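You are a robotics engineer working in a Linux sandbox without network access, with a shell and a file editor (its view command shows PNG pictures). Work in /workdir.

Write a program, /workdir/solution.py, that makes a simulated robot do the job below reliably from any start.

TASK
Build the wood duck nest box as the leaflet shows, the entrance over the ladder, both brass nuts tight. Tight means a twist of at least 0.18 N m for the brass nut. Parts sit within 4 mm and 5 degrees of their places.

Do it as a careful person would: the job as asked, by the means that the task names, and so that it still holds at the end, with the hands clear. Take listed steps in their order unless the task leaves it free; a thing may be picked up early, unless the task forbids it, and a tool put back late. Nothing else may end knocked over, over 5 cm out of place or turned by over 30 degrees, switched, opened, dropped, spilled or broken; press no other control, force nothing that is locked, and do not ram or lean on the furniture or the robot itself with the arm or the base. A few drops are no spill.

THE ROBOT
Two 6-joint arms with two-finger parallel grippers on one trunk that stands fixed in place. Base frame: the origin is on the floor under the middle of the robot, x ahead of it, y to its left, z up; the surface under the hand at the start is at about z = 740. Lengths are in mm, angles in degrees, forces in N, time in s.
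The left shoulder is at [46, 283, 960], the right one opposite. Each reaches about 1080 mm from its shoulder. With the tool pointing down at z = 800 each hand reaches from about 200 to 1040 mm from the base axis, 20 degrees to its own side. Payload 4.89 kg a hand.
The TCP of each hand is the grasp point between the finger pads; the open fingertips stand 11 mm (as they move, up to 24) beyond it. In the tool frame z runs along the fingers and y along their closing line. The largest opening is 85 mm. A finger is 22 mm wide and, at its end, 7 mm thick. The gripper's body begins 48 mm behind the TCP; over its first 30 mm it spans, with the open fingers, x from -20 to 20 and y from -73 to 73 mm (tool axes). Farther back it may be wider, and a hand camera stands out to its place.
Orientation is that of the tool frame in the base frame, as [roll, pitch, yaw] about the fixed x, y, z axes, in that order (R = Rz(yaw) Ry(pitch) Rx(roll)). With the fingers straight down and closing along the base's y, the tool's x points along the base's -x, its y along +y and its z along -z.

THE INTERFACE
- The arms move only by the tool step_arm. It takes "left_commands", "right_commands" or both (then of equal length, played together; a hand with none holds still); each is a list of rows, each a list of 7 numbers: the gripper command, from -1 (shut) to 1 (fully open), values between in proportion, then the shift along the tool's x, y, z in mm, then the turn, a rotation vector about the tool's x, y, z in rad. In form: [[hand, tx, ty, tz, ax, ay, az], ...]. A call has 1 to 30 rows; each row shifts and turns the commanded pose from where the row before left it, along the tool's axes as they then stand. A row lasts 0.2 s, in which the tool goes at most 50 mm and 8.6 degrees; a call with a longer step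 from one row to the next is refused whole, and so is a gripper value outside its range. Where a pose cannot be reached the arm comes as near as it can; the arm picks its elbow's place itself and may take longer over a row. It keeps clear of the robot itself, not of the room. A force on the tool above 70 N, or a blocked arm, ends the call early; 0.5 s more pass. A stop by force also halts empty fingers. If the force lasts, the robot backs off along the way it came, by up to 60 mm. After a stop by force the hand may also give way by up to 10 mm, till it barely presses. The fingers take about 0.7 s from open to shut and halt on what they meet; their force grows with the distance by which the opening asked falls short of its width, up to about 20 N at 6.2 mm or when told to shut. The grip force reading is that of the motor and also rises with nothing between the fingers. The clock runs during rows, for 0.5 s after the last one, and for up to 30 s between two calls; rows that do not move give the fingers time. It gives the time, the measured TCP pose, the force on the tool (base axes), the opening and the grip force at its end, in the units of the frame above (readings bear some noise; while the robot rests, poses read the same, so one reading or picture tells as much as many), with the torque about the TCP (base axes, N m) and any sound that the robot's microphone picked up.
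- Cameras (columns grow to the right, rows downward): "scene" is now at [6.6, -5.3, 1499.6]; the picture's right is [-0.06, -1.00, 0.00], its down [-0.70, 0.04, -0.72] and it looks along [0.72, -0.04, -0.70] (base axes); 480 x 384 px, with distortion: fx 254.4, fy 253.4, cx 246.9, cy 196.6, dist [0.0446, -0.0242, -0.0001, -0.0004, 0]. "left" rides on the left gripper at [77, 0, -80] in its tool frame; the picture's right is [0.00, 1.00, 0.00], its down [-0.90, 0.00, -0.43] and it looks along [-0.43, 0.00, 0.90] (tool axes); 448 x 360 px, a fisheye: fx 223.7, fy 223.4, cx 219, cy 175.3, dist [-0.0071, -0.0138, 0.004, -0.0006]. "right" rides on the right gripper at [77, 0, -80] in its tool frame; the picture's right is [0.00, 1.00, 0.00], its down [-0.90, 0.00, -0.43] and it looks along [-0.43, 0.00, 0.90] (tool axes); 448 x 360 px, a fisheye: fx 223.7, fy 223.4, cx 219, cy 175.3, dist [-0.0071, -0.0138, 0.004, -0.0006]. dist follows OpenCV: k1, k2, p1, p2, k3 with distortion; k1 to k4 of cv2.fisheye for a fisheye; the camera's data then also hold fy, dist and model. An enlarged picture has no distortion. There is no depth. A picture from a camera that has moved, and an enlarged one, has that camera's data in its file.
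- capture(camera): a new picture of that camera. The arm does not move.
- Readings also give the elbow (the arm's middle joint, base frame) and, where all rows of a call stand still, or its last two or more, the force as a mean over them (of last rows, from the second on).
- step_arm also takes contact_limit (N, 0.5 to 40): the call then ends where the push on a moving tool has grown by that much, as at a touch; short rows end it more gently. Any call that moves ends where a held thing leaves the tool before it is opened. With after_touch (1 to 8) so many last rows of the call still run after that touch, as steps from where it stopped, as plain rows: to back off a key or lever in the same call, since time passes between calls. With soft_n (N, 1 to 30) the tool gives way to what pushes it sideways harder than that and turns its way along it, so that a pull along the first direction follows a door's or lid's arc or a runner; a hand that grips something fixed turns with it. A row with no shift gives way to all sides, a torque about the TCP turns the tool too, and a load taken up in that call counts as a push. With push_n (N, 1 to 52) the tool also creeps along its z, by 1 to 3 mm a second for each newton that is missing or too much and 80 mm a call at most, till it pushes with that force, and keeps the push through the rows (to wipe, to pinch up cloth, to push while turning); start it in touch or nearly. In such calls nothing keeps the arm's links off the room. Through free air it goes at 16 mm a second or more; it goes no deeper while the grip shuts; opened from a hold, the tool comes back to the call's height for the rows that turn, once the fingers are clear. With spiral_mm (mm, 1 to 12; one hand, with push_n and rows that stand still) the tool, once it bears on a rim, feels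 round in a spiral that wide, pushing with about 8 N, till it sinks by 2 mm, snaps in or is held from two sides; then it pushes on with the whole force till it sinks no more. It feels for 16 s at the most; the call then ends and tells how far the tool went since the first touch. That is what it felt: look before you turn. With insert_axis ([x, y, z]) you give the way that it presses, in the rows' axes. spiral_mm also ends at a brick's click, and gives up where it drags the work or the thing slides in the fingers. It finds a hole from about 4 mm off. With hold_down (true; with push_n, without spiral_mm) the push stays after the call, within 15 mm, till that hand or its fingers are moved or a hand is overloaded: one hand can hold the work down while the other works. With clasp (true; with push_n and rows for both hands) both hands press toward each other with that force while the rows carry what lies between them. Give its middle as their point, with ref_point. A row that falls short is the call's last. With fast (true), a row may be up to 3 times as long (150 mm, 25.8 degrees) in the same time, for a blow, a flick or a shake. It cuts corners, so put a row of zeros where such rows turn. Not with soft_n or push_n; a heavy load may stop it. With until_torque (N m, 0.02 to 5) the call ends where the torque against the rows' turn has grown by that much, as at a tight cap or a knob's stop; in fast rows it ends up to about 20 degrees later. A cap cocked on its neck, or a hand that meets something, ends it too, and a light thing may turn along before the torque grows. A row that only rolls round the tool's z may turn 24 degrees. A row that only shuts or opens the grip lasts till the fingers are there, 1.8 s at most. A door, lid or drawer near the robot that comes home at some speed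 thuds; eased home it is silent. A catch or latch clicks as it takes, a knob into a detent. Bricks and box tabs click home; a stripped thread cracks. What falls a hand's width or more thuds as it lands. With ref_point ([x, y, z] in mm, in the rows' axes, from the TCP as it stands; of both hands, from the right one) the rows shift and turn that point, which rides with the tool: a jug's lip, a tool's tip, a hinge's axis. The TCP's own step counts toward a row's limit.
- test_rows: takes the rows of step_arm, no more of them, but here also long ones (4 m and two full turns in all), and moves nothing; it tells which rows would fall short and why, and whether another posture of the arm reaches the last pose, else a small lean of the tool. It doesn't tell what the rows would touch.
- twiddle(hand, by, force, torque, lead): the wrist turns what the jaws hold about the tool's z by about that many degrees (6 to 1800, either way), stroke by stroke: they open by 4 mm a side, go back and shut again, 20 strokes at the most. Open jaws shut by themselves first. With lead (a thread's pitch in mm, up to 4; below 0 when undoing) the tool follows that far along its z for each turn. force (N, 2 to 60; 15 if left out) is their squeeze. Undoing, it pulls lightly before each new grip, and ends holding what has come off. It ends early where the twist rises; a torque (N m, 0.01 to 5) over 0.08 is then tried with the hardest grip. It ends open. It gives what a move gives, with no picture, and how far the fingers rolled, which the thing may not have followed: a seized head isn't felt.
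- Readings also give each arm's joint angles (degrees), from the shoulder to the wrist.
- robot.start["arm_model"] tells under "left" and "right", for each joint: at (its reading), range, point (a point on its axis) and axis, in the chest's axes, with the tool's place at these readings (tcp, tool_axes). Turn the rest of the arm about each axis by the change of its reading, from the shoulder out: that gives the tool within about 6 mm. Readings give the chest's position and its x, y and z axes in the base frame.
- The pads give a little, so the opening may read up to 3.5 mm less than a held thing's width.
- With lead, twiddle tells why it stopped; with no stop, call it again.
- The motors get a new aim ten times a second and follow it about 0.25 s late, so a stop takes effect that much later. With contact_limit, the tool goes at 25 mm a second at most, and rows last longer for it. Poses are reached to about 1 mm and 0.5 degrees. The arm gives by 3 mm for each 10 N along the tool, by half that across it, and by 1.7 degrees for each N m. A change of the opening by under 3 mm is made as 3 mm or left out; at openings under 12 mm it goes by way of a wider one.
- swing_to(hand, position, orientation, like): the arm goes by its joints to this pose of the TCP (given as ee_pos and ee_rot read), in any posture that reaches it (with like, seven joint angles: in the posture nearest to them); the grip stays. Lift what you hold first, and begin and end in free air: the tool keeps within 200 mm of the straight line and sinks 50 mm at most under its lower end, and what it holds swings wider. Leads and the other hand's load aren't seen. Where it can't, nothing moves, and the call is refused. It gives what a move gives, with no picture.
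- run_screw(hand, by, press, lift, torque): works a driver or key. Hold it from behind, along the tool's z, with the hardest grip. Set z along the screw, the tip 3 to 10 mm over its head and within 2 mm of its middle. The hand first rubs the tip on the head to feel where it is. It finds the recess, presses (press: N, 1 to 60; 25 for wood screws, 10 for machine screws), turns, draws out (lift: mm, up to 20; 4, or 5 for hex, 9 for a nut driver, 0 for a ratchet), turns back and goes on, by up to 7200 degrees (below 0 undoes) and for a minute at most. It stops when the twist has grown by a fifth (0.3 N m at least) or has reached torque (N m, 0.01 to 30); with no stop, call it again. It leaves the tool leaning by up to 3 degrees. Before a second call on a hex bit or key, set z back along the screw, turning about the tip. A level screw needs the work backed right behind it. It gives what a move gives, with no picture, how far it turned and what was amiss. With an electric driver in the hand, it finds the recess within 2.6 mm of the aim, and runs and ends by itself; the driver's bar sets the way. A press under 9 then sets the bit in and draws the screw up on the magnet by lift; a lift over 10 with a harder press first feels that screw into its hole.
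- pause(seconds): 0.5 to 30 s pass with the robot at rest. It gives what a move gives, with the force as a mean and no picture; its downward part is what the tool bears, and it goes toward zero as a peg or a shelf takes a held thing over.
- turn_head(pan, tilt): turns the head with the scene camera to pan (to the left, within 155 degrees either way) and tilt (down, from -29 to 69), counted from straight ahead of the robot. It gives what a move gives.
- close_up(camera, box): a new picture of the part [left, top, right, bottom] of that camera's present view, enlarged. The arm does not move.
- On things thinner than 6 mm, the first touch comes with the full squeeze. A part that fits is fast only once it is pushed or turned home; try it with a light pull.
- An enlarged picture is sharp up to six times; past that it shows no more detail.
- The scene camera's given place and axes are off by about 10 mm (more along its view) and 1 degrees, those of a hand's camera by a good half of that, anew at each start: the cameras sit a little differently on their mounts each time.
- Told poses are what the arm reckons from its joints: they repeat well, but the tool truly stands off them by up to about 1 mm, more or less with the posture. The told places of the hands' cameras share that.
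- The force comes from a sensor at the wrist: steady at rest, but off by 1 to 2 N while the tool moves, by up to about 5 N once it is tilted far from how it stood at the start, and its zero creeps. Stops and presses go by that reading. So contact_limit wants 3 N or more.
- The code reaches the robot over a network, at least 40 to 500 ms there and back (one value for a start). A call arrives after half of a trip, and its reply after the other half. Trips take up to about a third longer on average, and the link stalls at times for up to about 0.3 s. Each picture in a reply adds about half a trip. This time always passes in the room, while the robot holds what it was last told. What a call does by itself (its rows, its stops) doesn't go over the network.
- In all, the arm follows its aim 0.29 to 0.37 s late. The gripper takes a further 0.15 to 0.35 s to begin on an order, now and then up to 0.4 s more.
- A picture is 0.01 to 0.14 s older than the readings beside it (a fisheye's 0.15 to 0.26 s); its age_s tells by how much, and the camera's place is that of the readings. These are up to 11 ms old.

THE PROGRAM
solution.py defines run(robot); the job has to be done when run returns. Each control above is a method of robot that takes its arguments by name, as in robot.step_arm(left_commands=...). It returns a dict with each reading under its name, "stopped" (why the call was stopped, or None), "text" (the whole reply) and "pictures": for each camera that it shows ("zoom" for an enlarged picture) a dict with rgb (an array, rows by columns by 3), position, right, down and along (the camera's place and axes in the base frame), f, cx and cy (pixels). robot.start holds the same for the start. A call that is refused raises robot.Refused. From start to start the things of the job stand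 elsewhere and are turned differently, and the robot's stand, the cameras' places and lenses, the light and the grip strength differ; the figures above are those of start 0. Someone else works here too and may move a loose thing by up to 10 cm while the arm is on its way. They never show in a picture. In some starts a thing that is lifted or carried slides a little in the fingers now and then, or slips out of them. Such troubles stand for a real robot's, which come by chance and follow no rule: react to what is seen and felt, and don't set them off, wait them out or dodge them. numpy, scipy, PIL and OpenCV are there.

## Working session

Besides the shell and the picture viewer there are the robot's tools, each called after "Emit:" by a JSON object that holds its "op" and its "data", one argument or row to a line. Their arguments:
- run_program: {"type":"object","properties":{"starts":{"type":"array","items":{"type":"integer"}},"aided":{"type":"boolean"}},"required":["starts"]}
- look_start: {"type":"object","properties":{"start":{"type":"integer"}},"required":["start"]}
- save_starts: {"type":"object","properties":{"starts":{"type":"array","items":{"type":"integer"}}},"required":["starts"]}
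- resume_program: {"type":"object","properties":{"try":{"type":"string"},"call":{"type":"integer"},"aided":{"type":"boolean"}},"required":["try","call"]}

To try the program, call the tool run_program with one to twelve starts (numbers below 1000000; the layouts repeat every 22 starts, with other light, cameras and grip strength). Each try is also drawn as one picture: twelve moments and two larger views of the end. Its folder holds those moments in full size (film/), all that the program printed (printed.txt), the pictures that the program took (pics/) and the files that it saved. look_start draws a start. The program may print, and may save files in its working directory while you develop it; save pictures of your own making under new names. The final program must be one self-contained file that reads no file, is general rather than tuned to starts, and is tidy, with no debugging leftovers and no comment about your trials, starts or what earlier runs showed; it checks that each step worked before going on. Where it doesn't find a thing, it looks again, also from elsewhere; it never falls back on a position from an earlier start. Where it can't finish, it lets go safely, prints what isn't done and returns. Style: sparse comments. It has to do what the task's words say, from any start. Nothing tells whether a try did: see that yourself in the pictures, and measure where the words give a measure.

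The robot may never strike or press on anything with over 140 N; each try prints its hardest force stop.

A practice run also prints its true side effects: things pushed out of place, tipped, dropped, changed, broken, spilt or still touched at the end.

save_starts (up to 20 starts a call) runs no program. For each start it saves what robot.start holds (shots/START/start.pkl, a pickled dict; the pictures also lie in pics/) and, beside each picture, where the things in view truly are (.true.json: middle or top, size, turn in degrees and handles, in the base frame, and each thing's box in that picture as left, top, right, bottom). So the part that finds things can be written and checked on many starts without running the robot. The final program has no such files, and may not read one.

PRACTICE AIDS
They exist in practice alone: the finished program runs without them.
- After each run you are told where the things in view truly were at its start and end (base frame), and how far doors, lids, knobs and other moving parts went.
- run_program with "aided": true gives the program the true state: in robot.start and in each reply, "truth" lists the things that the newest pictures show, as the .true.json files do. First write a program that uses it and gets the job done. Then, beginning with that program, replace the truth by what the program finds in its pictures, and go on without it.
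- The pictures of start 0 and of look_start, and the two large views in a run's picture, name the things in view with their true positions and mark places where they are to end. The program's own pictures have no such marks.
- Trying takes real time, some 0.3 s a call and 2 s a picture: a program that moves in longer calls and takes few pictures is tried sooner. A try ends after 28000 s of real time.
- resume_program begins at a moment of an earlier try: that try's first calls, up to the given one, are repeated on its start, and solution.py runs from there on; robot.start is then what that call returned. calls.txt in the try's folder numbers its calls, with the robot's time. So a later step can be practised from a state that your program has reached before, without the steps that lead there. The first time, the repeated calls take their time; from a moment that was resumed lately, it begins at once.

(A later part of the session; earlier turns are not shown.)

```bash
cd /workdir; cat src/g_grips.py src/h_bench.py
```

```text
# ---------------------------------------------------------------- ways to hold the parts

# poses: the tool's, in the part's axes; width: the part's, between the pads; opening: that of the approach
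Grips = collections.namedtuple("Grips", "poses costs width opening")
Plan = collections.namedtuple("Plan", "hand grips grip goal")
HOVER = 55.0


def raised(tools, distance):
    """Tool poses drawn up in the plane of the pads."""
    closing, out = tools[..., :3, 1], tools.copy()
    out[..., :3, 3] += distance * unit(UP - closing[..., 2:] * closing)
    return out


def in_sight(grip, marks):
    x, _, z = apply(inv(grip), marks).T
    return ((x > 22) & (x - 77 < 0.29 * (z + 80))).any()


def pinches(shape, width, opening, lowest, spots, tilts, yaws=(0, 180), marks=None, axes=(np.eye(4),), scale=45):
    """Grips at the spots along x of the axes, with the fingertips down to lowest; best deep and with a mark in sight."""
    poses, costs = [], []
    for base, x, z, yaw, tilt in itertools.product(axes, spots, np.ravel(lowest), yaws, tilts):
        lean = math.radians(tilt)
        pose = (base @ flat(x, 0, z + 6 * math.cos(lean) + 11 * abs(math.sin(lean)), yaw) @ rot("y", tilt) @ DOWN
                @ shift(z=6 - fingertip(width)))
        poses.append(pose)
        costs.append((x / scale) ** 2 + (z - np.min(lowest)) / 2 + (marks is not None and not in_sight(pose, marks)) * 2.0)
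    poses = np.array(poses)
    free = Boxes.of(fingers_shape(opening) + HAND_BODY, poses).distance(Boxes.of(shape, np.eye(4))) > 1
    return Grips(poses[free], np.array(costs)[free], width, opening)


def biting(grips, depth):
    """Those grips on a board whose pads reach that far beyond its middle plane."""
    y = grips.poses[:, 1]
    keep = (y[:, 3] + fingertip(grips.width) * y[:, 2]) * np.sign(y[:, 2]) + 11 * np.abs(y[:, 0]) > depth
    return grips._replace(poses=grips.poses[keep], costs=grips.costs[keep])


def presses(body):
    """Ways to set both fingertips on a part that lies flat."""
    height = apply(body.pose, body.shape.edges)[..., 2].max() - TABLE
    top, rim = (12, 42) if body.kind is ROOF else (height, 0)
    gap, length = 22 if body.kind.colour == "pale" else 60, body.kind.half[0]
    spots = [flat(x, -rim, 0, 90) for x in steps(length - 50, 30)] + [shift(20 - length)]
    spots += [flat(42 - length, 0, 0, yaw) for yaw in steps(45, 15)]
    lying, poses, costs = inv(body.pose) @ levelled(body.pose @ shift(*body.centre), TABLE + top), [], []
    if height < 35 and body.kind is not NUT:
        for side, spot, tilt in itertools.product((0, 180), spots, (20, 28, 36, 44)):
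            poses.append(lying @ rot("z", side) @ spot @ shift(z=11 * math.sin(math.radians(tilt)))
                         @ rot("y", -tilt) @ DOWN @ shift(z=-fingertip(gap)))
            costs.append(10 + abs(spot[0, 3]) / 45 + abs(tilt - 28) / 16)
    return Grips(np.reshape(poses, (-1, 4, 4)), np.array(costs), 0, gap)


def both_ends(x, z):
    return [(-x, 0, z), (x, 0, z)]


def ends_up(z):
    return [shift(z=z) @ rot("y", turn) for turn in (90, -90)]


WALL_GRIPS = pinches(BOARD.shape, THICK, 30, HEIGHT - 29, steps(66, 11), steps(42, 7), marks=both_ends(106, HEIGHT))
TOP_GRIPS = pinches(TOP_BOARD.shape, THICK, 30, 35, steps(45, 3), steps(42, 7), marks=both_ends(106, 55))
LADDER_GRIPS = pinches(LADDER.shape, 50, 66, 2.5, steps(75, 15), steps(60, 5), marks=[(-100, 0, 9)])
PLUMB_GRIPS = pinches(STANDING.at(FOOT), 18, 64, 176, [0], steps(30, 10), axes=[FOOT])
ROOF_GRIPS = pinches(ROOF.shape, 20, 38, 14.5, steps(40, 10), steps(42, 7), marks=both_ends(WALL + 6, 12))
BATTEN_GRIPS = pinches(BATTEN.shape, 44, 60, 2, steps(40, 10), steps(35, 7), marks=both_ends(WALL + 6, 12))
NUT_GRIPS = pinches(NUT.shape, 28, 42, 2, [0], steps(50, 5), range(0, 360, 15))
UPRIGHT_GRIPS = pinches(NUT.shape, 28, 46, 2, [0], [0], range(0, 360, 15))
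FLOOR_GRIPS = pinches(FLOOR.shape, THICK, 34, 22, steps(60, 20), steps(45, 15),
                      axes=[flat(x, 0, PLATE, 90) for x in (-WALL, WALL)])

# For parts that have fallen: a board by a corner tab, its stud, its edges or an end; the ladder by two cleats or
# its faces; a nut by its faces.
ASKEW = [side * tilt for side in (1, -1) for tilt in (35, 45, 55, 65, 78, 90)]
TAB = LENGTH / 2 - WALL - NOTCH
TAB_GRIPS = pinches(BOARD.shape, TAB, 24, (87, 94), steps(7, 3.5), [*steps(24, 12), *ASKEW], scale=7, axes=[
    flip @ flat(side * (LENGTH - TAB) / 2, 0, 0, 90) for side in (1, -1) for flip in either_side_up(BOARD)])
STUD_GRIPS = biting(pinches(TOP_BOARD.shape, 6, 22, 60, steps(7.5, 1.5), ASKEW, scale=7, axes=[rot("z", 90)]), 4.4)
EDGE_GRIPS = pinches(TOP_BOARD.shape, 55, 68, -4, (-40, -20, 20, 40), steps(40, 10), axes=[
    shift(z=27.5) @ rot("x", turn) for turn in (90, -90)])
END_GRIPS = pinches(BOARD.shape, THICK, 30, 88, steps(15, 15), ASKEW, axes=ends_up(HEIGHT / 2))
TOP_END_GRIPS = pinches(TOP_BOARD.shape, THICK, 30, 92, steps(10, 10), ASKEW, axes=ends_up(40))
CLEAT_GRIPS = pinches(LADDER.shape, 31, 38, 14.5, steps(10, 10), steps(30, 10), axes=[
    flat(x, 0, 0, 90) for x in (-17.5, 5.5, 28.6)])
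RUNG_GRIPS = pinches(LADDER.shape, 18, 30, 3, (-18, 5, 28, 52, 75), steps(60, 10), axes=[
    shift(z=9) @ rot("x", turn) for turn in (90, -90)])
BOSS_GRIPS = pinches(NUT.shape, 28, 42, 1.5, [0], steps(50, 10), range(0, 360, 15), axes=[shift(z=15) @ rot("x", 180)])
FACE_GRIPS = pinches(NUT.shape, 15, 28, (-8, -3), [0], [0], axes=[
    shift(z=7.5) @ rot("z", yaw) @ rot("x", 90) for yaw in range(0, 360, 15)])
HOLDS = {
    BOARD.name: [WALL_GRIPS, TAB_GRIPS, END_GRIPS],
    ENTRANCE.name: [WALL_GRIPS, TAB_GRIPS, END_GRIPS],
    TOP_BOARD.name: [TOP_GRIPS, STUD_GRIPS, TOP_END_GRIPS, EDGE_GRIPS],
    LADDER.name: [LADDER_GRIPS, RUNG_GRIPS, CLEAT_GRIPS],
    ROOF.name: [ROOF_GRIPS],
    BATTEN.name: [BATTEN_GRIPS],
    NUT.name: [NUT_GRIPS, BOSS_GRIPS, FACE_GRIPS],
}


# ---------------------------------------------------------------- the workbench

class Missing(Failed):
    """The part is not where it was seen."""


class Blocked(Failed):
    """The hands can't get at the part."""


class GiveUp(Failed):
    """Trying again is of no use."""


class Unseen(GiveUp):
    """The part shows nowhere."""


class Bench(Rig):
    """Finds, picks up and puts down the things on the table."""

    def __init__(self, robot):
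        super().__init__(robot)
        self.lane, self.area, self.racks, self.ajar = None, None, {}, {}

    def parts(self, kind):
        return [b for b in self.things if b.kind is kind]

    def park(self, hand):
        home = shift(480, 620 * SIDE[hand], 1130) @ DOWN
        if apart(self.tool(hand), home)[0] > 10:
            self.go(hand, home)

    def call_up(self, hand):
        self.park(HANDS[hand == "left"])

    # -- looking round

    def survey(self):
        self.things = [Body("kit", solid(400, 900, 0, 170), shift(950, 0, TABLE))]
        for hand in HANDS:
            self.park(hand)
        scene = self.look("scene")
        racks = Body("racks", together(full_rack(s).at(shift(y=s * RACK_SIDE)) for s in (1, -1)), shift(740, 0, TABLE))
        sweep(scene, racks, x=steps(120, 4), y=steps(260, 4), yaw=steps(1.5, 1.5))
        sweep(scene, racks, x=steps(48, 4), y=steps(48, 4), z=steps(32, 8), yaw=steps(3, 1))
        fit([scene], {racks: [10, 10, 10, 1, 1, 1]})
        self.lane = shift(*racks.pose[:2, 3], TABLE)
        views = []
        for hand in HANDS:
            views += self.survey_rack(hand)
        racks.pose = self.lane = shift(*np.mean([self.racks[h].pose[:3, 3] for h in HANDS], axis=0))
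        x, y = self.lane[:2, 3]
        zooms = [self.look_at("scene", apply(self.lane, rectangle(250, 230, 40).edges[:, 0] + (60, side, 0)))
                 for side in (0, 400, -400)]
        if calibrate(zooms, racks, [0.3, 0.3, 0, 0, 0, 0]):
            views += zooms
        learn_grey(zooms, (x - 140, x + 460, y - 600, y + 600))
        hand = HANDS[int(y < 0)]
        self.go(hand, flat(x - 10, y, 1100, -90 * SIDE[hand]) @ DOWN)
        views.append(self.look(hand, WIDE))
        self.things = [b for h in HANDS for b in [self.racks[h]] + self.racks[h].boards]
        self.area = x - 180, x + 510, y - 660, y + 660
        self.locate(views, FLOOR, ROOF, ROOF, BATTEN, LADDER)
        self.area = find_table([scene], (x - 340, x + 760, y - 850, y + 850), self.things)
        leaflet = find_leaflet([scene], (x + 160, x + 700, *self.area[2:]), self.things)
        self.things += [leaflet] if leaflet else []
        self.locate(views, NUT, NUT)

    def locate(self, views, *kinds):
        hand_views = [view for view in views if view.camera.name in HANDS]
        for kind in kinds:
            self.things.append(find(views, self.area, kind, self.things) or find(hand_views, self.area, kind, self.things)
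                               or self.search(Body.of(kind, self.lane), self.lane))

    def survey_rack(self, hand):
        """Measures a rack with that hand's camera, and the camera's mount with it."""
        side, views = SIDE[hand], []
        stations = ((-40, 260, 390, -90, 0, 0), (20, 335, 310, 0, 10, 10), (-20, 470, 390, 85, 0, 0))
        for back in (0, 45):
            for x, y, z, yaw, tilt, margin in stations:
                self.go(hand, self.lane @ flat(x - back, side * y, z + back, side * yaw) @ rot("y", tilt) @ DOWN)
                views.append(self.look(hand, [99 + margin, 20, 339 - margin, 220]))
            rack = self.racks[hand] = Body("rack", full_rack(side), self.lane @ shift(y=side * RACK_SIDE))
            if calibrate(views, rack, [20, 20, 0, 0, 0, 1]):
                break
        else:
            raise Failed(f"the {hand} rack was not found")
        self.park(hand)
        x, y = self.lane[:2, 3]
        learn_grey(views, (x - 140, x + 460, y - 600, y + 600))
        kinds = [ENTRANCE if hand == "left" else BOARD] + [BOARD] * 5 + [TOP_BOARD]
        rack.shape, rack.boards = RACK, [Body.of(kind, rack.pose @ slot(side, k)) for k, kind in enumerate(kinds)]
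        return views

    def viewpoint(self, spot, used):
        """A hand and a pose from which its camera sees the spot, away from the places used; or None."""
        ray = unit(CAMERA[:3, :3] @ (0, -0.3, 1))
        turns = [rot("z", yaw) @ rot("y", tilt) @ DOWN for yaw in range(0, 360, 30) for tilt in (0, 15, 35, -20, -45)]
        tools = np.array([shift(*spot) @ turn @ shift(*(-CAMERA[:3, 3] - away * ray))
                          for turn in turns for away in (380, 290)])
        eyes = (tools @ CAMERA)[:, :3, 3]
        worse = (sum((np.linalg.norm(eyes - eye, axis=1) < 150) * 10.0 for eye in used) - eyes[:, 2] / 50
                 + (first_hit(eyes, spot - eyes, self.things) < 0.75) * 12.0)
        costs = {hand: self.access(hand, tools, 0, 85, self.obstacles(), 25) + worse for hand in HANDS}
        hand = min(HANDS, key=lambda h: costs[h].min() + (apart(self.tool(h), shift(*spot))[0]) / 300)
        return (hand, tools[costs[hand].argmin()]) if np.isfinite(costs[hand].min()) else None

    def look_round(self, spot, used, closely=False):
        views = []
        for _ in range(3):
            chosen = self.viewpoint(spot, used)
            if chosen:
                hand, pose = chosen
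                used.append((pose @ CAMERA)[:3, 3])
                with contextlib.suppress(Failed):
                    self.call_up(hand)
                    self.go(hand, pose)
                    views.append(self.look_at(hand, spot + 35 * FRAME) if closely else self.look(hand, WIDE))
        return views

    def search(self, body, around):
        """Looks for the body in one place after another, beginning where it is expected."""
        others = [b for b in self.things if b is not body]
        near, far, right, left = self.area
        spots = [(x, y) for x in (near + 150, near + 430) for y in np.linspace(right + 150, left - 150, 4)]
        spots.sort(key=lambda spot: np.linalg.norm(spot - around[:2, 3]))
        used = []
        for x, y in [around[:2, 3]] * 2 + spots:
            ground = 2000 - min(first_hit(np.array([x, y, 2000]), -UP[None], others)[0], 2000 - TABLE)
            spot = np.array([x, y, ground + 20])
            views = self.look_round(spot, used)
            found = views and seek(views, body, others, self.area, spot)
            if found and body.kind is NUT:
                spot = apply(body.pose, body.centre)
                views = self.look_round(spot, [], closely=True)
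                found = views and seek(views, body, others, self.area, spot, closely=True)
            if found:
                return body
        raise Unseen(f"the {body.name} was not found")

    # -- choosing a grip

    def access(self, hand, tools, rise, gap, obstacles, margin=2.5):
        """The cost of working at these tool poses and rising from them; inf where the arm can't."""
        way = np.array([raised(tools, z) for z in np.linspace(0, rise, 1 + math.ceil(rise / 30))]
                       + [tools @ shift(z=-min(rise, HOVER))])
        room = self.arms[hand].joints(way)[1].min(0)
        cost, ok = np.full(len(tools), np.inf), (room > 5) & (tools[:, 2, 2] < -0.25)
        if ok.any():
            free = self.clearance(hand, way[:, ok].reshape(-1, 4, 4), gap, obstacles).reshape(len(way), -1).min(0)
            bulk, fingers = self.bulk(hand, tools[ok], gap), len(fingers_shape(gap).poses)
            height = (bulk.centre - bulk.extent())[..., 2] - TABLE
            free = np.minimum(free, height[:, :-fingers].min(1) - 5) * (height.min(1) > 0)
            cost[ok] = np.where(free > margin, 12 / room[ok] + 12 / np.maximum(free, 1), np.inf)
        for pose in self.shunned:
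            near = np.linalg.norm(way[..., :3, 3] - pose[:3, 3], axis=-1).min(0) < 30
            cost += 8 * (near & ((tools[:, :3, :3] * pose[:3, :3]).sum((1, 2)) > 2.9))
        return cost + 2.5 * (1 + tools[:, 2, 2]) + 12 * np.maximum(tools[:, 2, 2] + 0.7, 0)

    def plans(self, body, grips, goals, lift=HOVER, drop=HOVER, margin=2.5):
        """For each goal that the body can be carried to, the cost and the best plan."""
        obstacles, goals, best = self.obstacles([body, self.table]), np.reshape(goals, (-1, 4, 4)), {}
        for hand in HANDS:
            costs = grips.costs + self.access(hand, body.pose @ grips.poses, lift, grips.opening, obstacles, margin)
            pairs = np.argwhere((goals[:, 2, :3] @ grips.poses[:, :3, 2].T < -0.25) & (costs < np.inf))
            ends, holds = np.random.default_rng(0).permutation(pairs)[:9000].T
            totals = costs[holds] + self.access(hand, goals[ends] @ grips.poses[holds], drop, grips.opening, obstacles)
            for cost, end, hold in zip(totals, ends, holds):
                if cost < best.get(end, [np.inf])[0]:
                    best[end] = cost, Plan(hand, grips, grips.poses[hold], goals[end])
        return list(best.values())

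    def plan(self, body, grips, goals, lift=HOVER, drop=HOVER):
        """The best way to carry the body to one of the goals, or None."""
        return min(self.plans(body, grips, goals, lift, drop), key=lambda option: option[0], default=(0, None))[1]

    def free_spots(self, body, half, area, yaws, cell):
        """Poses on the table at which such an outline lies well clear of all but the body, the roomiest first."""
        near, far, right, left = self.area
        poses = np.array([flat(*p, yaw) for p in grid(area, TABLE, cell).reshape(-1, 3) for yaw in yaws])
        room = Boxes.of(solid(*np.add(half, 12), 0, 100), poses)
        low, high = (room.centre - room.extent())[:, 0], (room.centre + room.extent())[:, 0]
        free = np.min([room.distance(self.obstacles([body, self.table])), low[:, 0] - near, far - high[:, 0],
                       low[:, 1] - right, left - high[:, 1]], axis=0)
        return [poses[k] for k in np.argsort(-free.round(-1), kind="stable") if free[k] > 3]

    def places(self, body, attitudes):
        """Free places on the near part of the table for the body in these attitudes, with its turns."""
        half = np.abs(apply(attitudes[0], body.shape.edges)).max((0, 1))[:2]
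        near, _, right, left = self.area
        spots = self.free_spots(body, half, (near + 80, 1000, right + 80, left - 60), range(0, body.kind.period or 30, 30), 40)
        return [spot @ rot("z", turn) @ attitude for spot in spots[::len(spots) // 150 + 1]
                for turn in range(0, 360, body.kind.period or 90) for attitude in attitudes]

    # -- handling

    def confirm(self, hand, body):
        """Measures the body from where the hand stands."""
        view, start = self.look_at(hand, apply(body.pose, body.shape.edges.reshape(-1, 3))), body.pose
        spread = [3, 3, 0, 0, 0, 1.5 * (body.kind is not NUT)] if body.level else [1, 1, 1, 0.5, 0.5, 0.5]
        share, count = fit([view], {body: spread}, self.things, reach=4)[body]
        if share < (0.36 if body.kind is FLOOR else 0.55) or count < 12:
            body.pose = start
            raise Missing(f"the {body.name} is not where it was")

    def take(self, body, plan):
        hand, grips = plan.hand, plan.grips
        hover = inv(body.pose) @ raised(body.pose @ plan.grip, HOVER)
        way = Boxes.of(fingers_shape(grips.opening), between(hover, plan.grip, 18))
        room = way.distance(Boxes.of(body.shape, np.eye(4)))
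        if room[0] < (grips.opening - grips.width) / 2 + 1 or room.min() < room[-1] - 0.5:
            hover = plan.grip @ shift(z=-HOVER)
        self.call_up(hand)
        self.go(hand, body.pose @ hover, grips.opening)
        self.confirm(hand, body)
        target = body.pose @ plan.grip
        self.line(hand, body.pose @ between(hover, plan.grip, [0.4])[0], 15)
        self.line(hand, target, 10, rest=1, contact_limit=6)
        if self.tool(hand)[2, 3] > target[2, 3] + 3 or abs(self.grip(hand, 0) - grips.width + 1) > 3.5:
            self.shunned.append(target)
            self.grip(hand, grips.opening)
            self.line(hand, body.pose @ hover)
            raise Missing(f"the {hand} hand missed the {body.name}")
        grip = inv(body.pose) @ self.tool(hand)
        grip[:3, 3] += grip[:3, 1] * ((plan.grip[:3, 3] - grip[:3, 3]) @ grip[:3, 1])
        self.held[hand], self.ajar[hand] = (body, grip), grips.opening

    def measure(self, hand):
        """Measures how the part lies in the fingers, where it may have slid or turned; gives the view."""
        (body, grip), view, tool = self.held[hand], self.look(hand, WHOLE), self.tool(hand)
        others, merit = [b for b in self.things if b is not body], 0.3
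        held = Body(body.name, body.shape.at(inv(grip)), tool)
        slid = dict(x=steps(14, 2), z=steps(18, 2), pitch=steps(12, 2))
        swung = dict(roll=steps(14, 2), pitch=steps(36, 3), yaw=steps(14, 2))
        for ranges in ({}, slid, swung):
            held.pose = tool
            if ranges:
                sweep(view, held, others, **ranges)
            share = fit([view], {held: [2, 0.7, 2, 0.6, 2, 0.6]}, others, reach=4)[held][0]
            if share > merit:
                body.pose, merit = held.pose @ inv(grip), share + 0.08
            if share > (0.6 if body.kind is NUT else 0.75):
                break
        self.held[hand] = body, inv(body.pose) @ tool
        return view

    def release(self, hand, away=None):
        self.held[hand] = None
        self.grip(hand, self.ajar[hand])
        self.line(hand, self.tool(hand) @ shift(z=-HOVER) if away is None else away, 20, rest=1)

    def set_down(self, hand, goal):
        """Stands or lays the held part at the goal."""
        body = self.held[hand][0]
        unsure = body.kind.colour == "cedar"
        self.line(hand, raised(self.tool(hand), HOVER), 15, rest=1)
        if unsure:
            self.measure(hand)
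        self.go(hand, shift(z=35) @ goal @ self.held[hand][1])
        if unsure:
            self.measure(hand)
            self.line(hand, shift(z=15) @ goal @ self.held[hand][1], 10, rest=1)
        self.line(hand, shift(z=-2) @ goal @ self.held[hand][1], 10, contact_limit=4)
        self.release(hand, raised(self.tool(hand), HOVER))
        body.pose = goal
        body.face_up()
        self.confirm(hand, body)

    def put_down(self, hand):
        """Gets rid of what the hand holds, on a free place of the table."""
        body, grip = self.held[hand]
        if body.kind is FLOOR:
            body.pose = levelled(body.pose, TABLE)
            return self.release(hand)
        goals = np.array(self.places(body, either_side_up(body.kind))).reshape(-1, 4, 4)
        costs = self.access(hand, goals @ grip, HOVER, self.ajar[hand], self.obstacles([body, self.table]))
        if not np.isfinite(costs).any():
            raise Failed(f"there is no room to put the {body.name} down")
        return self.set_down(hand, goals[costs.argmin()])

    def persist(self, body, action):
        """Does the action; after a mishap frees the hands, finds the body anew and begins again."""
        self.shunned, tries = [], 9
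        while tries > 0:
            rest, mishap = body.pose, None
            try:
                for hand in HANDS:
                    if self.held[hand]:
                        self.put_down(hand)
                return action()
            except GiveUp:
                raise
            except Failed as trouble:
                print(f"{trouble}: trying again")
                mishap, tries = trouble, tries - (3 if isinstance(trouble, Blocked) else 1)
            if not any(self.held.values()):
                around, body.pose = body.pose, rest if isinstance(mishap, Lost) else body.pose
                self.search(body, around)
        raise GiveUp(f"the {body.name} could not be handled")
```

```bash
cd /workdir; cat src/a_geometry.py src/b_shapes.py src/f_rig.py
```

```text
"""Builds the wood duck nest box: ladder, twelve walls, two top boards, roof, batten and nuts."""
import collections
import contextlib
import functools
import itertools
import math

import cv2
import numpy as np
from scipy.optimize import least_squares
from scipy.sparse.csgraph import dijkstra
from scipy.spatial import cKDTree
from scipy.spatial.transform import Rotation

cv2.setNumThreads(1)

HANDS = ("left", "right")
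SIDE = {"left": 1, "right": -1}
TABLE = 740.0
UP = np.array([0.0, 0.0, 1.0])


class Failed(Exception):
    """A step did not work."""


# ---------------------------------------------------------------- frames

def frame(R=None, p=(0, 0, 0)):
    M = np.eye(4)
    if R is not None:
        M[:3, :3] = R
    M[:3, 3] = p
    return M


def shift(x=0.0, y=0.0, z=0.0):
    return frame(None, (x, y, z))


def rot(axis, degrees):
    return frame(Rotation.from_euler(axis, degrees, degrees=True).as_matrix())


def flat(x, y, z, yaw):
    return shift(x, y, z) @ rot("z", yaw)


def levelled(M, z):
    return flat(*M[:2, 3], z, yaw_of(M))


def inv(M):
    return frame(M[:3, :3].T, -M[:3, :3].T @ M[:3, 3])


def apply(M, P):
    return np.asarray(P, float) @ M[:3, :3].T + M[:3, 3]


def unit(v):
    v = np.asarray(v, float)
    return v / np.maximum(np.linalg.norm(v, axis=-1, keepdims=True), 1e-9)


def twist(v):
    return frame(Rotation.from_rotvec(np.radians(v[3:])).as_matrix(), v[:3])


def twists(v):
    M = np.tile(np.eye(4), (len(v), 1, 1))
    M[:, :3, :3], M[:, :3, 3] = Rotation.from_rotvec(np.radians(v[:, 3:])).as_matrix(), v[:, :3]
    return M


def untwist(M):
    return np.r_[M[:3, 3], np.degrees(Rotation.from_matrix(M[:3, :3]).as_rotvec())]


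def apart(A, B):
    v = untwist(inv(A) @ B)
    return float(np.linalg.norm(v[:3])), float(np.linalg.norm(v[3:]))


def yaw_of(M):
    return math.degrees(math.atan2(M[1, 0], M[0, 0]))


def wrap(angle, period=360.0):
    return (angle + period / 2) % period - period / 2


DOWN = frame(np.diag([-1.0, 1.0, -1.0]))
CAMERA = shift(77, 0, -80) @ rot("y", -25.48) @ rot("z", 90)



# ---------------------------------------------------------------- shapes of the kit and the gripper

LENGTH, THICK, HEIGHT = 250.0, 15.0, 110.0
WALL, NOTCH, CHAMFER = 97.5, 9.0, 3.0
PLATE, SOCKET = 19.0, 75.0
DOWEL, STUD = 68.0, 37.0
PITCH, RACK_BASE, RACK_SIDE = 44.0, 9.0, 335.0
RIDGE = PLATE + 3.5 * HEIGHT
FOOT = shift(0, SOCKET, PLATE)
ON_END = frame(np.array([[0.0, 1, 0], [0, 0, 1], [1, 0, 0]])) @ shift(100, 0, -9)


class Shape:
    """Edges to look for in pictures, and boxes (poses, half sizes) that hide things and can be run into."""

    def __init__(self, edges=(), poses=(), halves=()):
        self.edges = np.array(edges, float).reshape(-1, 2, 3)
        self.poses = np.array(poses, float).reshape(-1, 4, 4)
        self.halves = np.array(halves, float).reshape(-1, 3)

    def __add__(self, other):
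        return Shape(np.r_[self.edges, other.edges], np.r_[self.poses, other.poses], np.r_[self.halves, other.halves])

    def at(self, M):
        return Shape(apply(M, self.edges), M @ self.poses, self.halves)


def together(shapes):
    return sum(shapes, Shape())


def loop(points):
    return Shape([(points[i - 1], points[i]) for i in range(len(points))])


def rectangle(x, y, z):
    return loop([(-x, -y, z), (x, -y, z), (x, y, z), (-x, y, z)])


def ellipse(rx, ry, z, n):
    t = np.arange(n) * 2 * np.pi / n
    grow = 2 / (1 + math.cos(np.pi / n))
    return loop(np.c_[grow * rx * np.cos(t), grow * ry * np.sin(t), np.full(n, z)])


def cuboid(low, high):
    return Shape((), shift(*np.add(low, high) / 2), np.subtract(high, low) / 2)


def solid(x, y, z0, z1):
    return cuboid((-x, -y, z0), (x, y, z1))


def block(x, y, z0, z1):
    posts = [((a, b, z0), (a, b, z1)) for a in (-x, x) for b in (-y, y)]
    return rectangle(x, y, z0) + rectangle(x, y, z1) + Shape(posts) + solid(x, y, z0, z1)


def cylinder(r, z0, z1):
    return together(solid(0.97 * r, 0.26 * r, z0, z1).at(rot("z", a)) for a in range(0, 180, 30))


def disc(r, z0, z1):
    return ellipse(r, r, z0, 16) + ellipse(r, r, z1, 16) + cylinder(r, z0, z1)


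def pair(shape, x):
    return shape.at(shift(-x)) + shape.at(shift(x))


def tube(x, y, wall, z0, z1):
    return (Shape(block(x, y, z0, z1).edges) + rectangle(x - wall, y - wall, z1)
            + pair(solid(wall / 2, y, z0, z1), x - wall / 2) + pair(solid(wall / 2, x, z0, z1), y - wall / 2).at(rot("z", 90)))


def board(height, below, above):
    end, t, deep = LENGTH / 2, THICK / 2, HEIGHT / 4
    a, b = WALL - NOTCH, WALL + NOTCH

    def rim(z, inward, notched):
        if not notched:
            return [(end, z)]
        c, d = z + inward * CHAMFER, z + inward * deep
        return [(a - CHAMFER, z), (a, c), (a, d), (b, d), (b, c), (b + CHAMFER, z), (end, z)]

    half = rim(0, 1, below) + rim(height, -1, above)[::-1]
    outline = half + [(-x, z) for x, z in half[::-1]]
    faces = together(loop([(x, y, z) for x, z in outline]) for y in (-t, t))
    across = Shape([((x, -t, z), (x, t, z)) for x, z in outline if abs(x) in (a, b, end)])
    return (faces + across + solid(a, t, 0, height) + solid(end, t, deep * below, height - deep * above)
            + pair(solid((end - b) / 2, t, 0, height), (end + b) / 2))


def peg(r, top, z0, z1):
    return ellipse(top, top, z1, 8) + solid(r, r, z0, z1 - 1.5)


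def fingertip(gap):
    """How far the fingertips stand beyond the TCP."""
    return math.sqrt(57.5 ** 2 - (gap / 2 - 5.7) ** 2) - 33


def fingers_shape(gap):
    g, tip = gap / 2, fingertip(gap)
    finger = (cuboid((-11.5, g, tip - 40), (11.5, g + 8, tip)) + cuboid((-14, g, tip - 50), (14, g + 14, tip - 10))
              + cuboid((-15, g, tip - 64), (15, g + 31, tip - 35)) + cuboid((-20, g, tip - 70), (20, g + 12, tip - 40))
              + cuboid((-15, g, -65), (15, min(g + 42, 74), tip - 56)))
    return finger + finger.at(rot("z", 180)) + solid(20, max(g + 31, 62), -85, -48)


HAND_BODY = (solid(21, 44, -95, -48) + solid(38, 38, -140, -88) + cuboid((-58, -18, -108), (-30, 18, -66))
             + cuboid((58, -17, -106), (96, 17, -70)) + cuboid((36, -7, -120), (62, 7, -95)))
RACK = solid(76, 153, 0, RACK_BASE) + pair(solid(9.5, 153, 0, 29.5), 55)

# half: the outline's half sides; level: the height it shows at; period: the turn that leaves it alike (0: any);
# middle: the height of its middle if it is alike upside down
Kind = collections.namedtuple("Kind", "name shape colour half level period middle", defaults=[None])
BOARD = Kind("wall board", board(HEIGHT, True, True), "cedar", (125, 7.5), 20, 180, HEIGHT / 2)
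ENTRANCE = BOARD._replace(name="entrance board", shape=BOARD.shape + together(
    ellipse(50, 38.5, y, 28).at(shift(z=55) @ rot("x", 90)) for y in (-7.5, 7.5)))
TOP_BOARD = BOARD._replace(name="top board", middle=None, shape=(
    board(HEIGHT / 2, True, False) + pair(peg(4, 2.5, 55, 73), DOWEL) + peg(3, 2, 55, 55 + STUD)))
FLOOR = Kind("floor", block(125, 125, 0, PLATE)
             + pair(board(HEIGHT / 2, False, True).at(flat(0, 0, PLATE, 90)), WALL)
             + tube(31.8, 11.8, 6.2, PLATE, 44).at(shift(y=SOCKET)),
             "cedar", (125, 125), 25, 360)
LADDER = Kind("ladder", block(100, 25, 4, 14)
              + together(block(4, 25, z, z + 4).at(shift(23.1 * k - 52.2)) for k in range(7) for z in (0, 14)),
              "pale", (100, 25), 12, 360, 9)
STANDING = LADDER.shape.at(ON_END)
ROOF = Kind("roof half", block(140, 64, 0, 12) + block(64.5, 10, 12, 31) + pair(ellipse(4.6, 4.6, 12, 10), WALL),
            "green", (140, 64), 8, 180)
BATTEN = Kind("batten", block(140, 22.1, 0, 12) + together(pair(ellipse(3.6, 3.6, z, 10), WALL) for z in (0, 12)),
              "pale", (140, 22), 9, 180, 6)
NUT = Kind("nut", disc(14, 4, 15) + disc(7.3, 0, 4) + together(ellipse(3.2, 3.2, z, 8) for z in (0, 15)),
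           "brass", (14, 14), 10, 0)


def slot(side, k):
    """Where the k-th board from the middle of the table stands in its rack."""
    return shift(0, side * (k - 3) * PITCH, RACK_BASE)


def full_rack(side):
    return RACK + together((BOARD if k < 6 else TOP_BOARD).shape.at(slot(side, k)) for k in range(7))


def either_side_up(kind):
    return [np.eye(4)] + ([shift(z=2 * kind.middle) @ rot("x", 180)] if kind.middle else [])


def tipped(kind):
    """How a board lies on either face, or a nut on its rim."""
    middle = np.ptp(kind.shape.edges[..., 2]) / 2
    return [shift(z=kind.half[1]) @ rot("x", turn) @ flat(0, 0, -middle, spin)
            for turn in (90, -90) for spin in ([0] if kind.period else range(0, 180, 30))]


class Body:
    def __init__(self, name, shape, pose, kind=None):
        self.name, self.shape, self.pose, self.kind = name, shape, pose, kind

    @classmethod
    def of(cls, kind, pose):
        return cls(kind.name, kind.shape, pose, kind)

    def at(self, pose):
        return Body(self.name, self.shape, pose, self.kind)

    @property
    def centre(self):
        """The middle of its outline, in its own axes."""
        return (self.shape.edges.max((0, 1)) + self.shape.edges.min((0, 1))) / 2

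    @property
    def level(self):
        return self.pose[2, 2] > 1 - 1e-8

    def face_up(self):
        self.pose = max((self.pose @ flip for flip in either_side_up(self.kind)), key=lambda M: M[2, 2])


# ---------------------------------------------------------------- moving and looking

LATE = 4  # rows from a slip till it is felt
WIDE, WHOLE = [99, 5, 339, 215], [94, 10, 344, 260]


class Lost(Failed):
    """The part is no longer in the hand."""


class Rig:
    """The robot, with what is known of the things around it and in its hands."""

    def __init__(self, robot):
        self.robot, self.start, self.state = robot, robot.start, robot.start
        self.arms = {h: Arm(h, robot.start) for h in HANDS}
        self.cameras = {name: Camera(name) for name in HANDS + ("scene",)}
        self.opening = dict.fromkeys(HANDS, 85.0)
        self.held = dict.fromkeys(HANDS)
        self.table = Body("table", solid(600, 900, -60, 0), shift(1100, 0, TABLE))
        self.things, self.shunned = [], []

    def call(self, name, **arguments):
        try:
            self.state = getattr(self.robot, name)(**arguments)
        except self.robot.Refused as why:
            raise Failed(f"{name} was refused: {why}") from why
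        for hand in HANDS:
            if self.held[hand]:
                body, grip = self.held[hand]
                body.pose = self.tool(hand) @ inv(grip)
        return self.state["stopped"]

    def tool(self, hand):
        turn = Rotation.from_euler("xyz", self.state[f"{hand}_ee_rot"], degrees=True)
        return frame(turn.as_matrix(), self.state[f"{hand}_ee_pos"])

    def gap(self, hand):
        return self.state.get(f"{hand}_finger_gap")

    def force(self, hand):
        return np.array(self.state.get(f"{hand}_mean force", self.state[f"{hand}_wrist_force"]))

    # -- planning

    def bulk(self, hand, poses, gap, load=None):
        arm = self.arms[hand]
        parts = [arm.links(arm.joints(poses)[0]), Boxes.of(HAND_BODY + fingers_shape(gap), poses)]
        return Boxes.join(parts + ([Boxes.of(load[0].shape, poses @ inv(load[1]))] if load else []))

    def obstacles(self, without=(), other_than=None):
        """The table and the things on it; with other_than, also the other arm."""
        parts = [Boxes.of(b.shape, b.pose) for b in [self.table] + self.things if b not in without]
        if other_than:
            hand = HANDS[other_than == "left"]
            parts.append(self.bulk(hand, self.tool(hand), self.gap(hand)))
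        return Boxes.join(parts)

    def clearance(self, hand, poses, gap, obstacles, load=None):
        chunks = np.array_split(poses, len(poses) // 250 + 1)
        return np.concatenate([self.bulk(hand, c, gap, load).distance(obstacles) for c in chunks if len(c)] or [[]])

    def route(self, hand, start, goal, gap, load, obstacles):
        """A fine path of tool poses that keeps clear of the obstacles, or None."""
        arm = self.arms[hand]
        ends, room = arm.joints(np.array([start, goal]))
        if room[1] < 0:
            return None
        stations = np.array([
            shift(*(unit((arm.base - M[:3, 3]) * (1, 1, 0)) * pull + (0, side, up))) @ M
            for M in arm.tool(np.linspace(*ends, 3)) for up in (0, 50, 120, 220, 330, 450)
            for pull in (-50, 0, 90, 200, 330) for side in (0, 130 * arm.mirror[1])]
            + [M @ shift(z=-back) for M in (start, goal) for back in (50, 100, 180)])
        q, room = arm.joints(stations)
        q = np.r_[ends, q[room > 3]]
        poses = arm.tool(q)
        free = self.clearance(hand, poses, gap, obstacles, load)
        if free[1] < 0:
            return None
        keep = np.r_[True, True, free[2:] > 22]
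        q, tcp = q[keep], poses[keep, :3, 3]
        cost = np.maximum(np.linalg.norm(tcp[:, None] - tcp, axis=2) / 45, np.abs(q[:, None] - q).max(2) / 8) + 1.0
        if load:
            cost += np.maximum(tcp[:2, 0].min() - tcp[:, 0], 0) / 15
        legs = {}
        for _ in range(1200):
            nodes = shortest(cost, 0, 1)
            if nodes is None:
                break
            for i, j in zip(nodes, nodes[1:]):
                if (i, j) not in legs:
                    path = arm.tool(np.linspace(q[i], q[j], int(cost[i, j] * 3)))
                    away = np.linalg.norm(path[:, None, :3, 3] - tcp[:2], axis=2)
                    needed = np.minimum((free[:2] - 1.5 + 0.15 * np.maximum(away - 45, 0)).min(1), 20)
                    if (self.clearance(hand, path, gap, obstacles, load) < needed).any():
                        cost[i, j] = np.inf
                        cost[:, [i, j]] += 0.15
                        break
                    legs[i, j] = path
            else:
                return [legs[leg] for leg in zip(nodes, nodes[1:])]
        return None

    # -- moving

    def play(self, hand, poses, opening=None, rest=0, **options):
        """Sends the tool through the poses, one a row; gives the reason if it was stopped."""
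        if opening is not None:
            self.opening[hand] = opening
        moves = np.r_[strides(np.r_[[self.tool(hand)], poses]), np.zeros((rest, 6))]
        rows = [[self.opening[hand] / 42.5 - 1, *map(float, move)] for move in moves]
        for k in range(0, len(rows), 30):
            stopped = self.call("step_arm", **{f"{hand}_commands": rows[k:k + 30]}, **options)
            if self.held[hand] and (self.gap(hand) < 1.5 or "left the tool" in str(stopped)):
                row = np.linalg.norm(np.array(poses)[:, :3, 3] - self.tool(hand)[:3, 3], axis=1).argmin()
                raise self.slip(hand, poses[max(row - LATE, 0)])
            if stopped:
                return stopped
        return None

    def slip(self, hand, where):
        """What has become of the part that gave way in the fingers; it may still hang by a thinner end."""
        body, grip = self.held[hand]
        if self.grip(hand, 0) > 2.5:
            self.held[hand] = body, inv(shift(z=-35) @ body.pose) @ self.tool(hand)
            return Failed(f"the {body.name} slid down in the {hand} hand")
        self.held[hand], body.pose = None, where @ inv(grip)
        return Lost(f"the {body.name} slipped out of the {hand} hand")

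    def straight(self, start, goal, step=30.0):
        return paced(between(start, goal, 1), step, step / 5.5)

    def line(self, hand, goal, step=30.0, **options):
        return self.play(hand, self.straight(self.tool(hand), goal, step), **options)

    def go(self, hand, goal, opening=None, by=(), rest=1):
        """Moves straight through the poses in by, then round all obstacles to the goal."""
        start, poses = self.tool(hand), []
        for pose in by:
            poses.append(self.straight(start, pose))
            start = pose
        load = self.held[hand]
        obstacles = self.obstacles([load[0]] if load else [], hand)
        legs = self.route(hand, start, goal, opening or self.gap(hand), load, obstacles)
        if legs is None:
            self.shunned.append(goal)
            raise Failed(f"no clear way for the {hand} arm")
        poses += [paced(leg) for leg in legs]
        stopped = self.play(hand, np.concatenate(poses), opening, rest)
        if stopped:
            self.shunned.append(goal)
            raise Failed(f"the {hand} arm was stopped on its way: {stopped}")

    def grip(self, hand, opening):
        self.opening[hand] = opening
        self.call("step_arm", **{f"{hand}_commands": [[opening / 42.5 - 1, 0, 0, 0, 0, 0, 0]]})
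        return self.gap(hand)

    # -- looking

    def look(self, name, box=None):
        """A picture from that camera, or of a part of its view."""
        reply = self.robot.capture(camera=name) if box is None else self.robot.close_up(camera=name, box=box)
        return View(reply["pictures"]["zoom" if box else name], self.cameras[name], self.gap(name))

    def look_at(self, name, points):
        view = self.expected(name)
        size, uv = np.array(view.rgb.shape[1::-1]), view.project(points)
        low, high = np.clip([uv.min(0) - 6, uv.max(0) + 6], 0, size)
        half = np.clip((high - low) / 2, 30, 125)
        middle = np.clip((low + high) / 2, half, size - half)
        return self.look(name, [int(v) for v in np.r_[middle - half, middle + half]])

    def expected(self, name, tool=None):
        """The geometry of that camera's whole view, now or with the tool at that pose."""
        view = View(self.start["pictures"][name], self.cameras[name], self.gap(name))
        if name in HANDS:
            view.own[0].pose = self.tool(name) if tool is None else tool
            view.told = view.own[0].pose @ CAMERA
        return view
```

```bash
cd /workdir/dev; cat hook.py; cat y10.py; cat t_plan.py | head -60
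```

```text
if QUICK:
    def _tighten(self, hand, grip):
        self.release(hand, shift(z=22) @ self.tool(hand))
    Job.tighten = _tighten
if DROPS:
    _play = Job.play
    def _dropping(self, hand, poses, opening=None, rest=0, **options):
        rnd = LOG.setdefault('rnd', np.random.default_rng(int(self.start['pictures']['scene']['rgb'].sum()) + SEED))
        body = self.held[hand] and self.held[hand][0]
        if body and body.kind is not FLOOR and not options and len(poses) > 9 and LOG.get('dropped') != LOG['k'] and LOG['k'] in DROP_STEPS and rnd.random() < DROPS * (1 if 'board' in body.name else 2):
            LOG['dropped'] = LOG['k']
            row = int(min(3 + rnd.exponential(5), len(poses) - 1))
            _play(self, hand, poses[:row], opening)
            say('  LETTING GO (test) of', body.name, 'row', row, 'of', len(poses), _v(body.pose[:3, 3]), f'{yaw_of(body.pose):.0f}')
            self.held[hand] = None
            self.grip(hand, self.ajar[hand] + 10)
            try:
                self.play(hand, poses[row:row + 3], rest=3)
            except Exception:
                pass
            self.grip(hand, 0)
            raise Lost('test drop')
        return _play(self, hand, poses, opening, rest, **options)
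    Job.play = _dropping
import sys; ARGS2=sys.argv[1:]; sys.argv=['x']
from t_redo import *
for a in ARGS2:
    run,k,n=a.split(':'); k=int(k); job,b,views=at_seek(run,k,int(n)); t=time.time()
    if run.endswith('95'):
        V,body,others,area,spot=fitlog.loads(open(f'/workdir/runs/{run}/seek{n}.bin','rb').read()); seek(V,body,others,area,spot); b.pose=body.pose
        job.nuts['right'].pose=flat(617,-615,740,0); job.nuts['left'].pose=flat(617,615,740,0)
    print(a,play(job,k,19),round(time.time()-t),'s',' | '.join(job.log),flush=True)
from lib import *
import traceback
st=pickle.load(open('../shots/0/start.pkl','rb'))
F=pickle.load(open('found.pkl','rb'))
K={k.name:k for k in (FLOOR,ROOF,BATTEN,LADDER,NUT)}
V='-v' in sys.argv
def fit(views,loose,*a,**k): return {b:(1,500) for b in loose}
import lib; lib.fit=fit
class Fake:
    Refused=RuntimeError
    def __init__(s):
        s.start=st; s.state={k:v for k,v in st.items() if k not in('pictures','arm_model')}; s.state['stopped']=None; s.t=0; s.n=0; s.width=0; s.low=99
    def step_arm(s,**kw):
        for h in HANDS:
            rows=kw.get(h+'_commands')
            if rows is None: continue
            assert 1<=len(rows)<=30
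            M=frame(Rotation.from_euler('xyz',s.state[h+'_ee_rot'],degrees=True).as_matrix(),s.state[h+'_ee_pos'])
            for r in rows:
                assert np.linalg.norm(r[1:4])<=50 and np.degrees(np.linalg.norm(r[4:]))<=8.6,r
                M=M@frame(Rotation.from_rotvec(r[4:]).as_matrix(),r[1:4])
                s.t+=max(.2,np.linalg.norm(r[1:4])/25*('contact_limit' in kw))
                s.low=min(s.low,s.job.arms[h].joints(M)[1])
            s.state=dict(s.state); s.state[h+'_ee_pos']=list(M[:3,3]); s.state[h+'_ee_rot']=list(Rotation.from_matrix(M[:3,:3]).as_euler('xyz',degrees=True))
            s.state[h+'_finger_gap']=(rows[-1][0]+1)*42.5 or s.width
        s.t+=.9; s.n+=1
        return s.state
class T(Job):
    def survey(s):
        f=s.f; y0=f['y0']; s.lane=shift(740,y0,740); s.area=(567,1345,y0-650,y0+655)
        for h in HANDS:
            r=s.racks[h]=Body('rack',RACK,s.lane@shift(y=SIDE[h]*335))
            r.boards=[Body.of(kd,r.pose@slot(SIDE[h],k)) for k,kd in enumerate([ENTRANCE if h=='left' else BOARD]+[BOARD]*5+[TOP_BOARD])]
            s.things+=[r]+r.boards
        s.things+=[Body(n,K[n].shape,p.copy(),K[n]) for n,p in f['things']]
        if len(s.parts(NUT))<2: s.things.append(Body('nut',NUT.shape,shift(620,y0-160,740),NUT))
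        s.things.append(Body('leaflet',Shape((),*f['leaflet'][1:]),f['leaflet'][0]))
    def confirm(s,h,b): s.robot.t+=.4; s.pics+=1
    def measure(s,h): s.robot.t+=.4; s.pics+=1
    def sight(s,v): return s.box.pose
    def look(s,*a): return None
    def seat(s,h,goal,entry,spiral):
        s.line(h,shift(z=entry+6)@goal@s.held[h][1],10); s.line(h,goal@s.held[h][1],10); return True
    def route(s,hand,start,goal,gap,load,ob):
        r=super().route(hand,start,goal,gap,load,ob)
        if r is None:
            P=np.array([start,goal]); print('  NOROUTE',hand,P[:,:3,3].round(),P[:,:3,2].round(2).tolist(),s.arms[hand].joints(P),s.clearance(hand,P,gap,ob,load),load and load[0].name,
              {b.name:s.clearance(hand,P,gap,Boxes.of(b.shape,b.pose),load).round() for b in s.things if s.clearance(hand,P,gap,Boxes.of(b.shape,b.pose),load).min()<20})
        return r
    def slideway(s,goal):
        p=super().slideway(goal)
        if p is not None: s.log.append('way%d c%.0f'%(len(p),Boxes.of(solid(125,125,0,74),p[2:]).distance(s.obstacles([s.box,s.table])).min()))
        return p
    def tighten(s,h,place):
        s.release(h,shift(z=22)@s.tool(h))
    def plumb(s):
        grips = PLUMB_GRIPS
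        hand, _, grip, _ = s.plan(s.box, grips, [s.box.pose]); s.call_up(hand); s.go(hand, shift(z=HOVER) @ s.box.pose @ grip, grips.opening); s.log.append('plumb %s %s'%(hand,grip[:3,[0,2]].T.round(1).tolist()))
    def draw(s,b,*a):
        super().draw(b,*a); s.log.append('DRAW->%.0f,%.0f'%tuple(b.pose[:2,3]))
```

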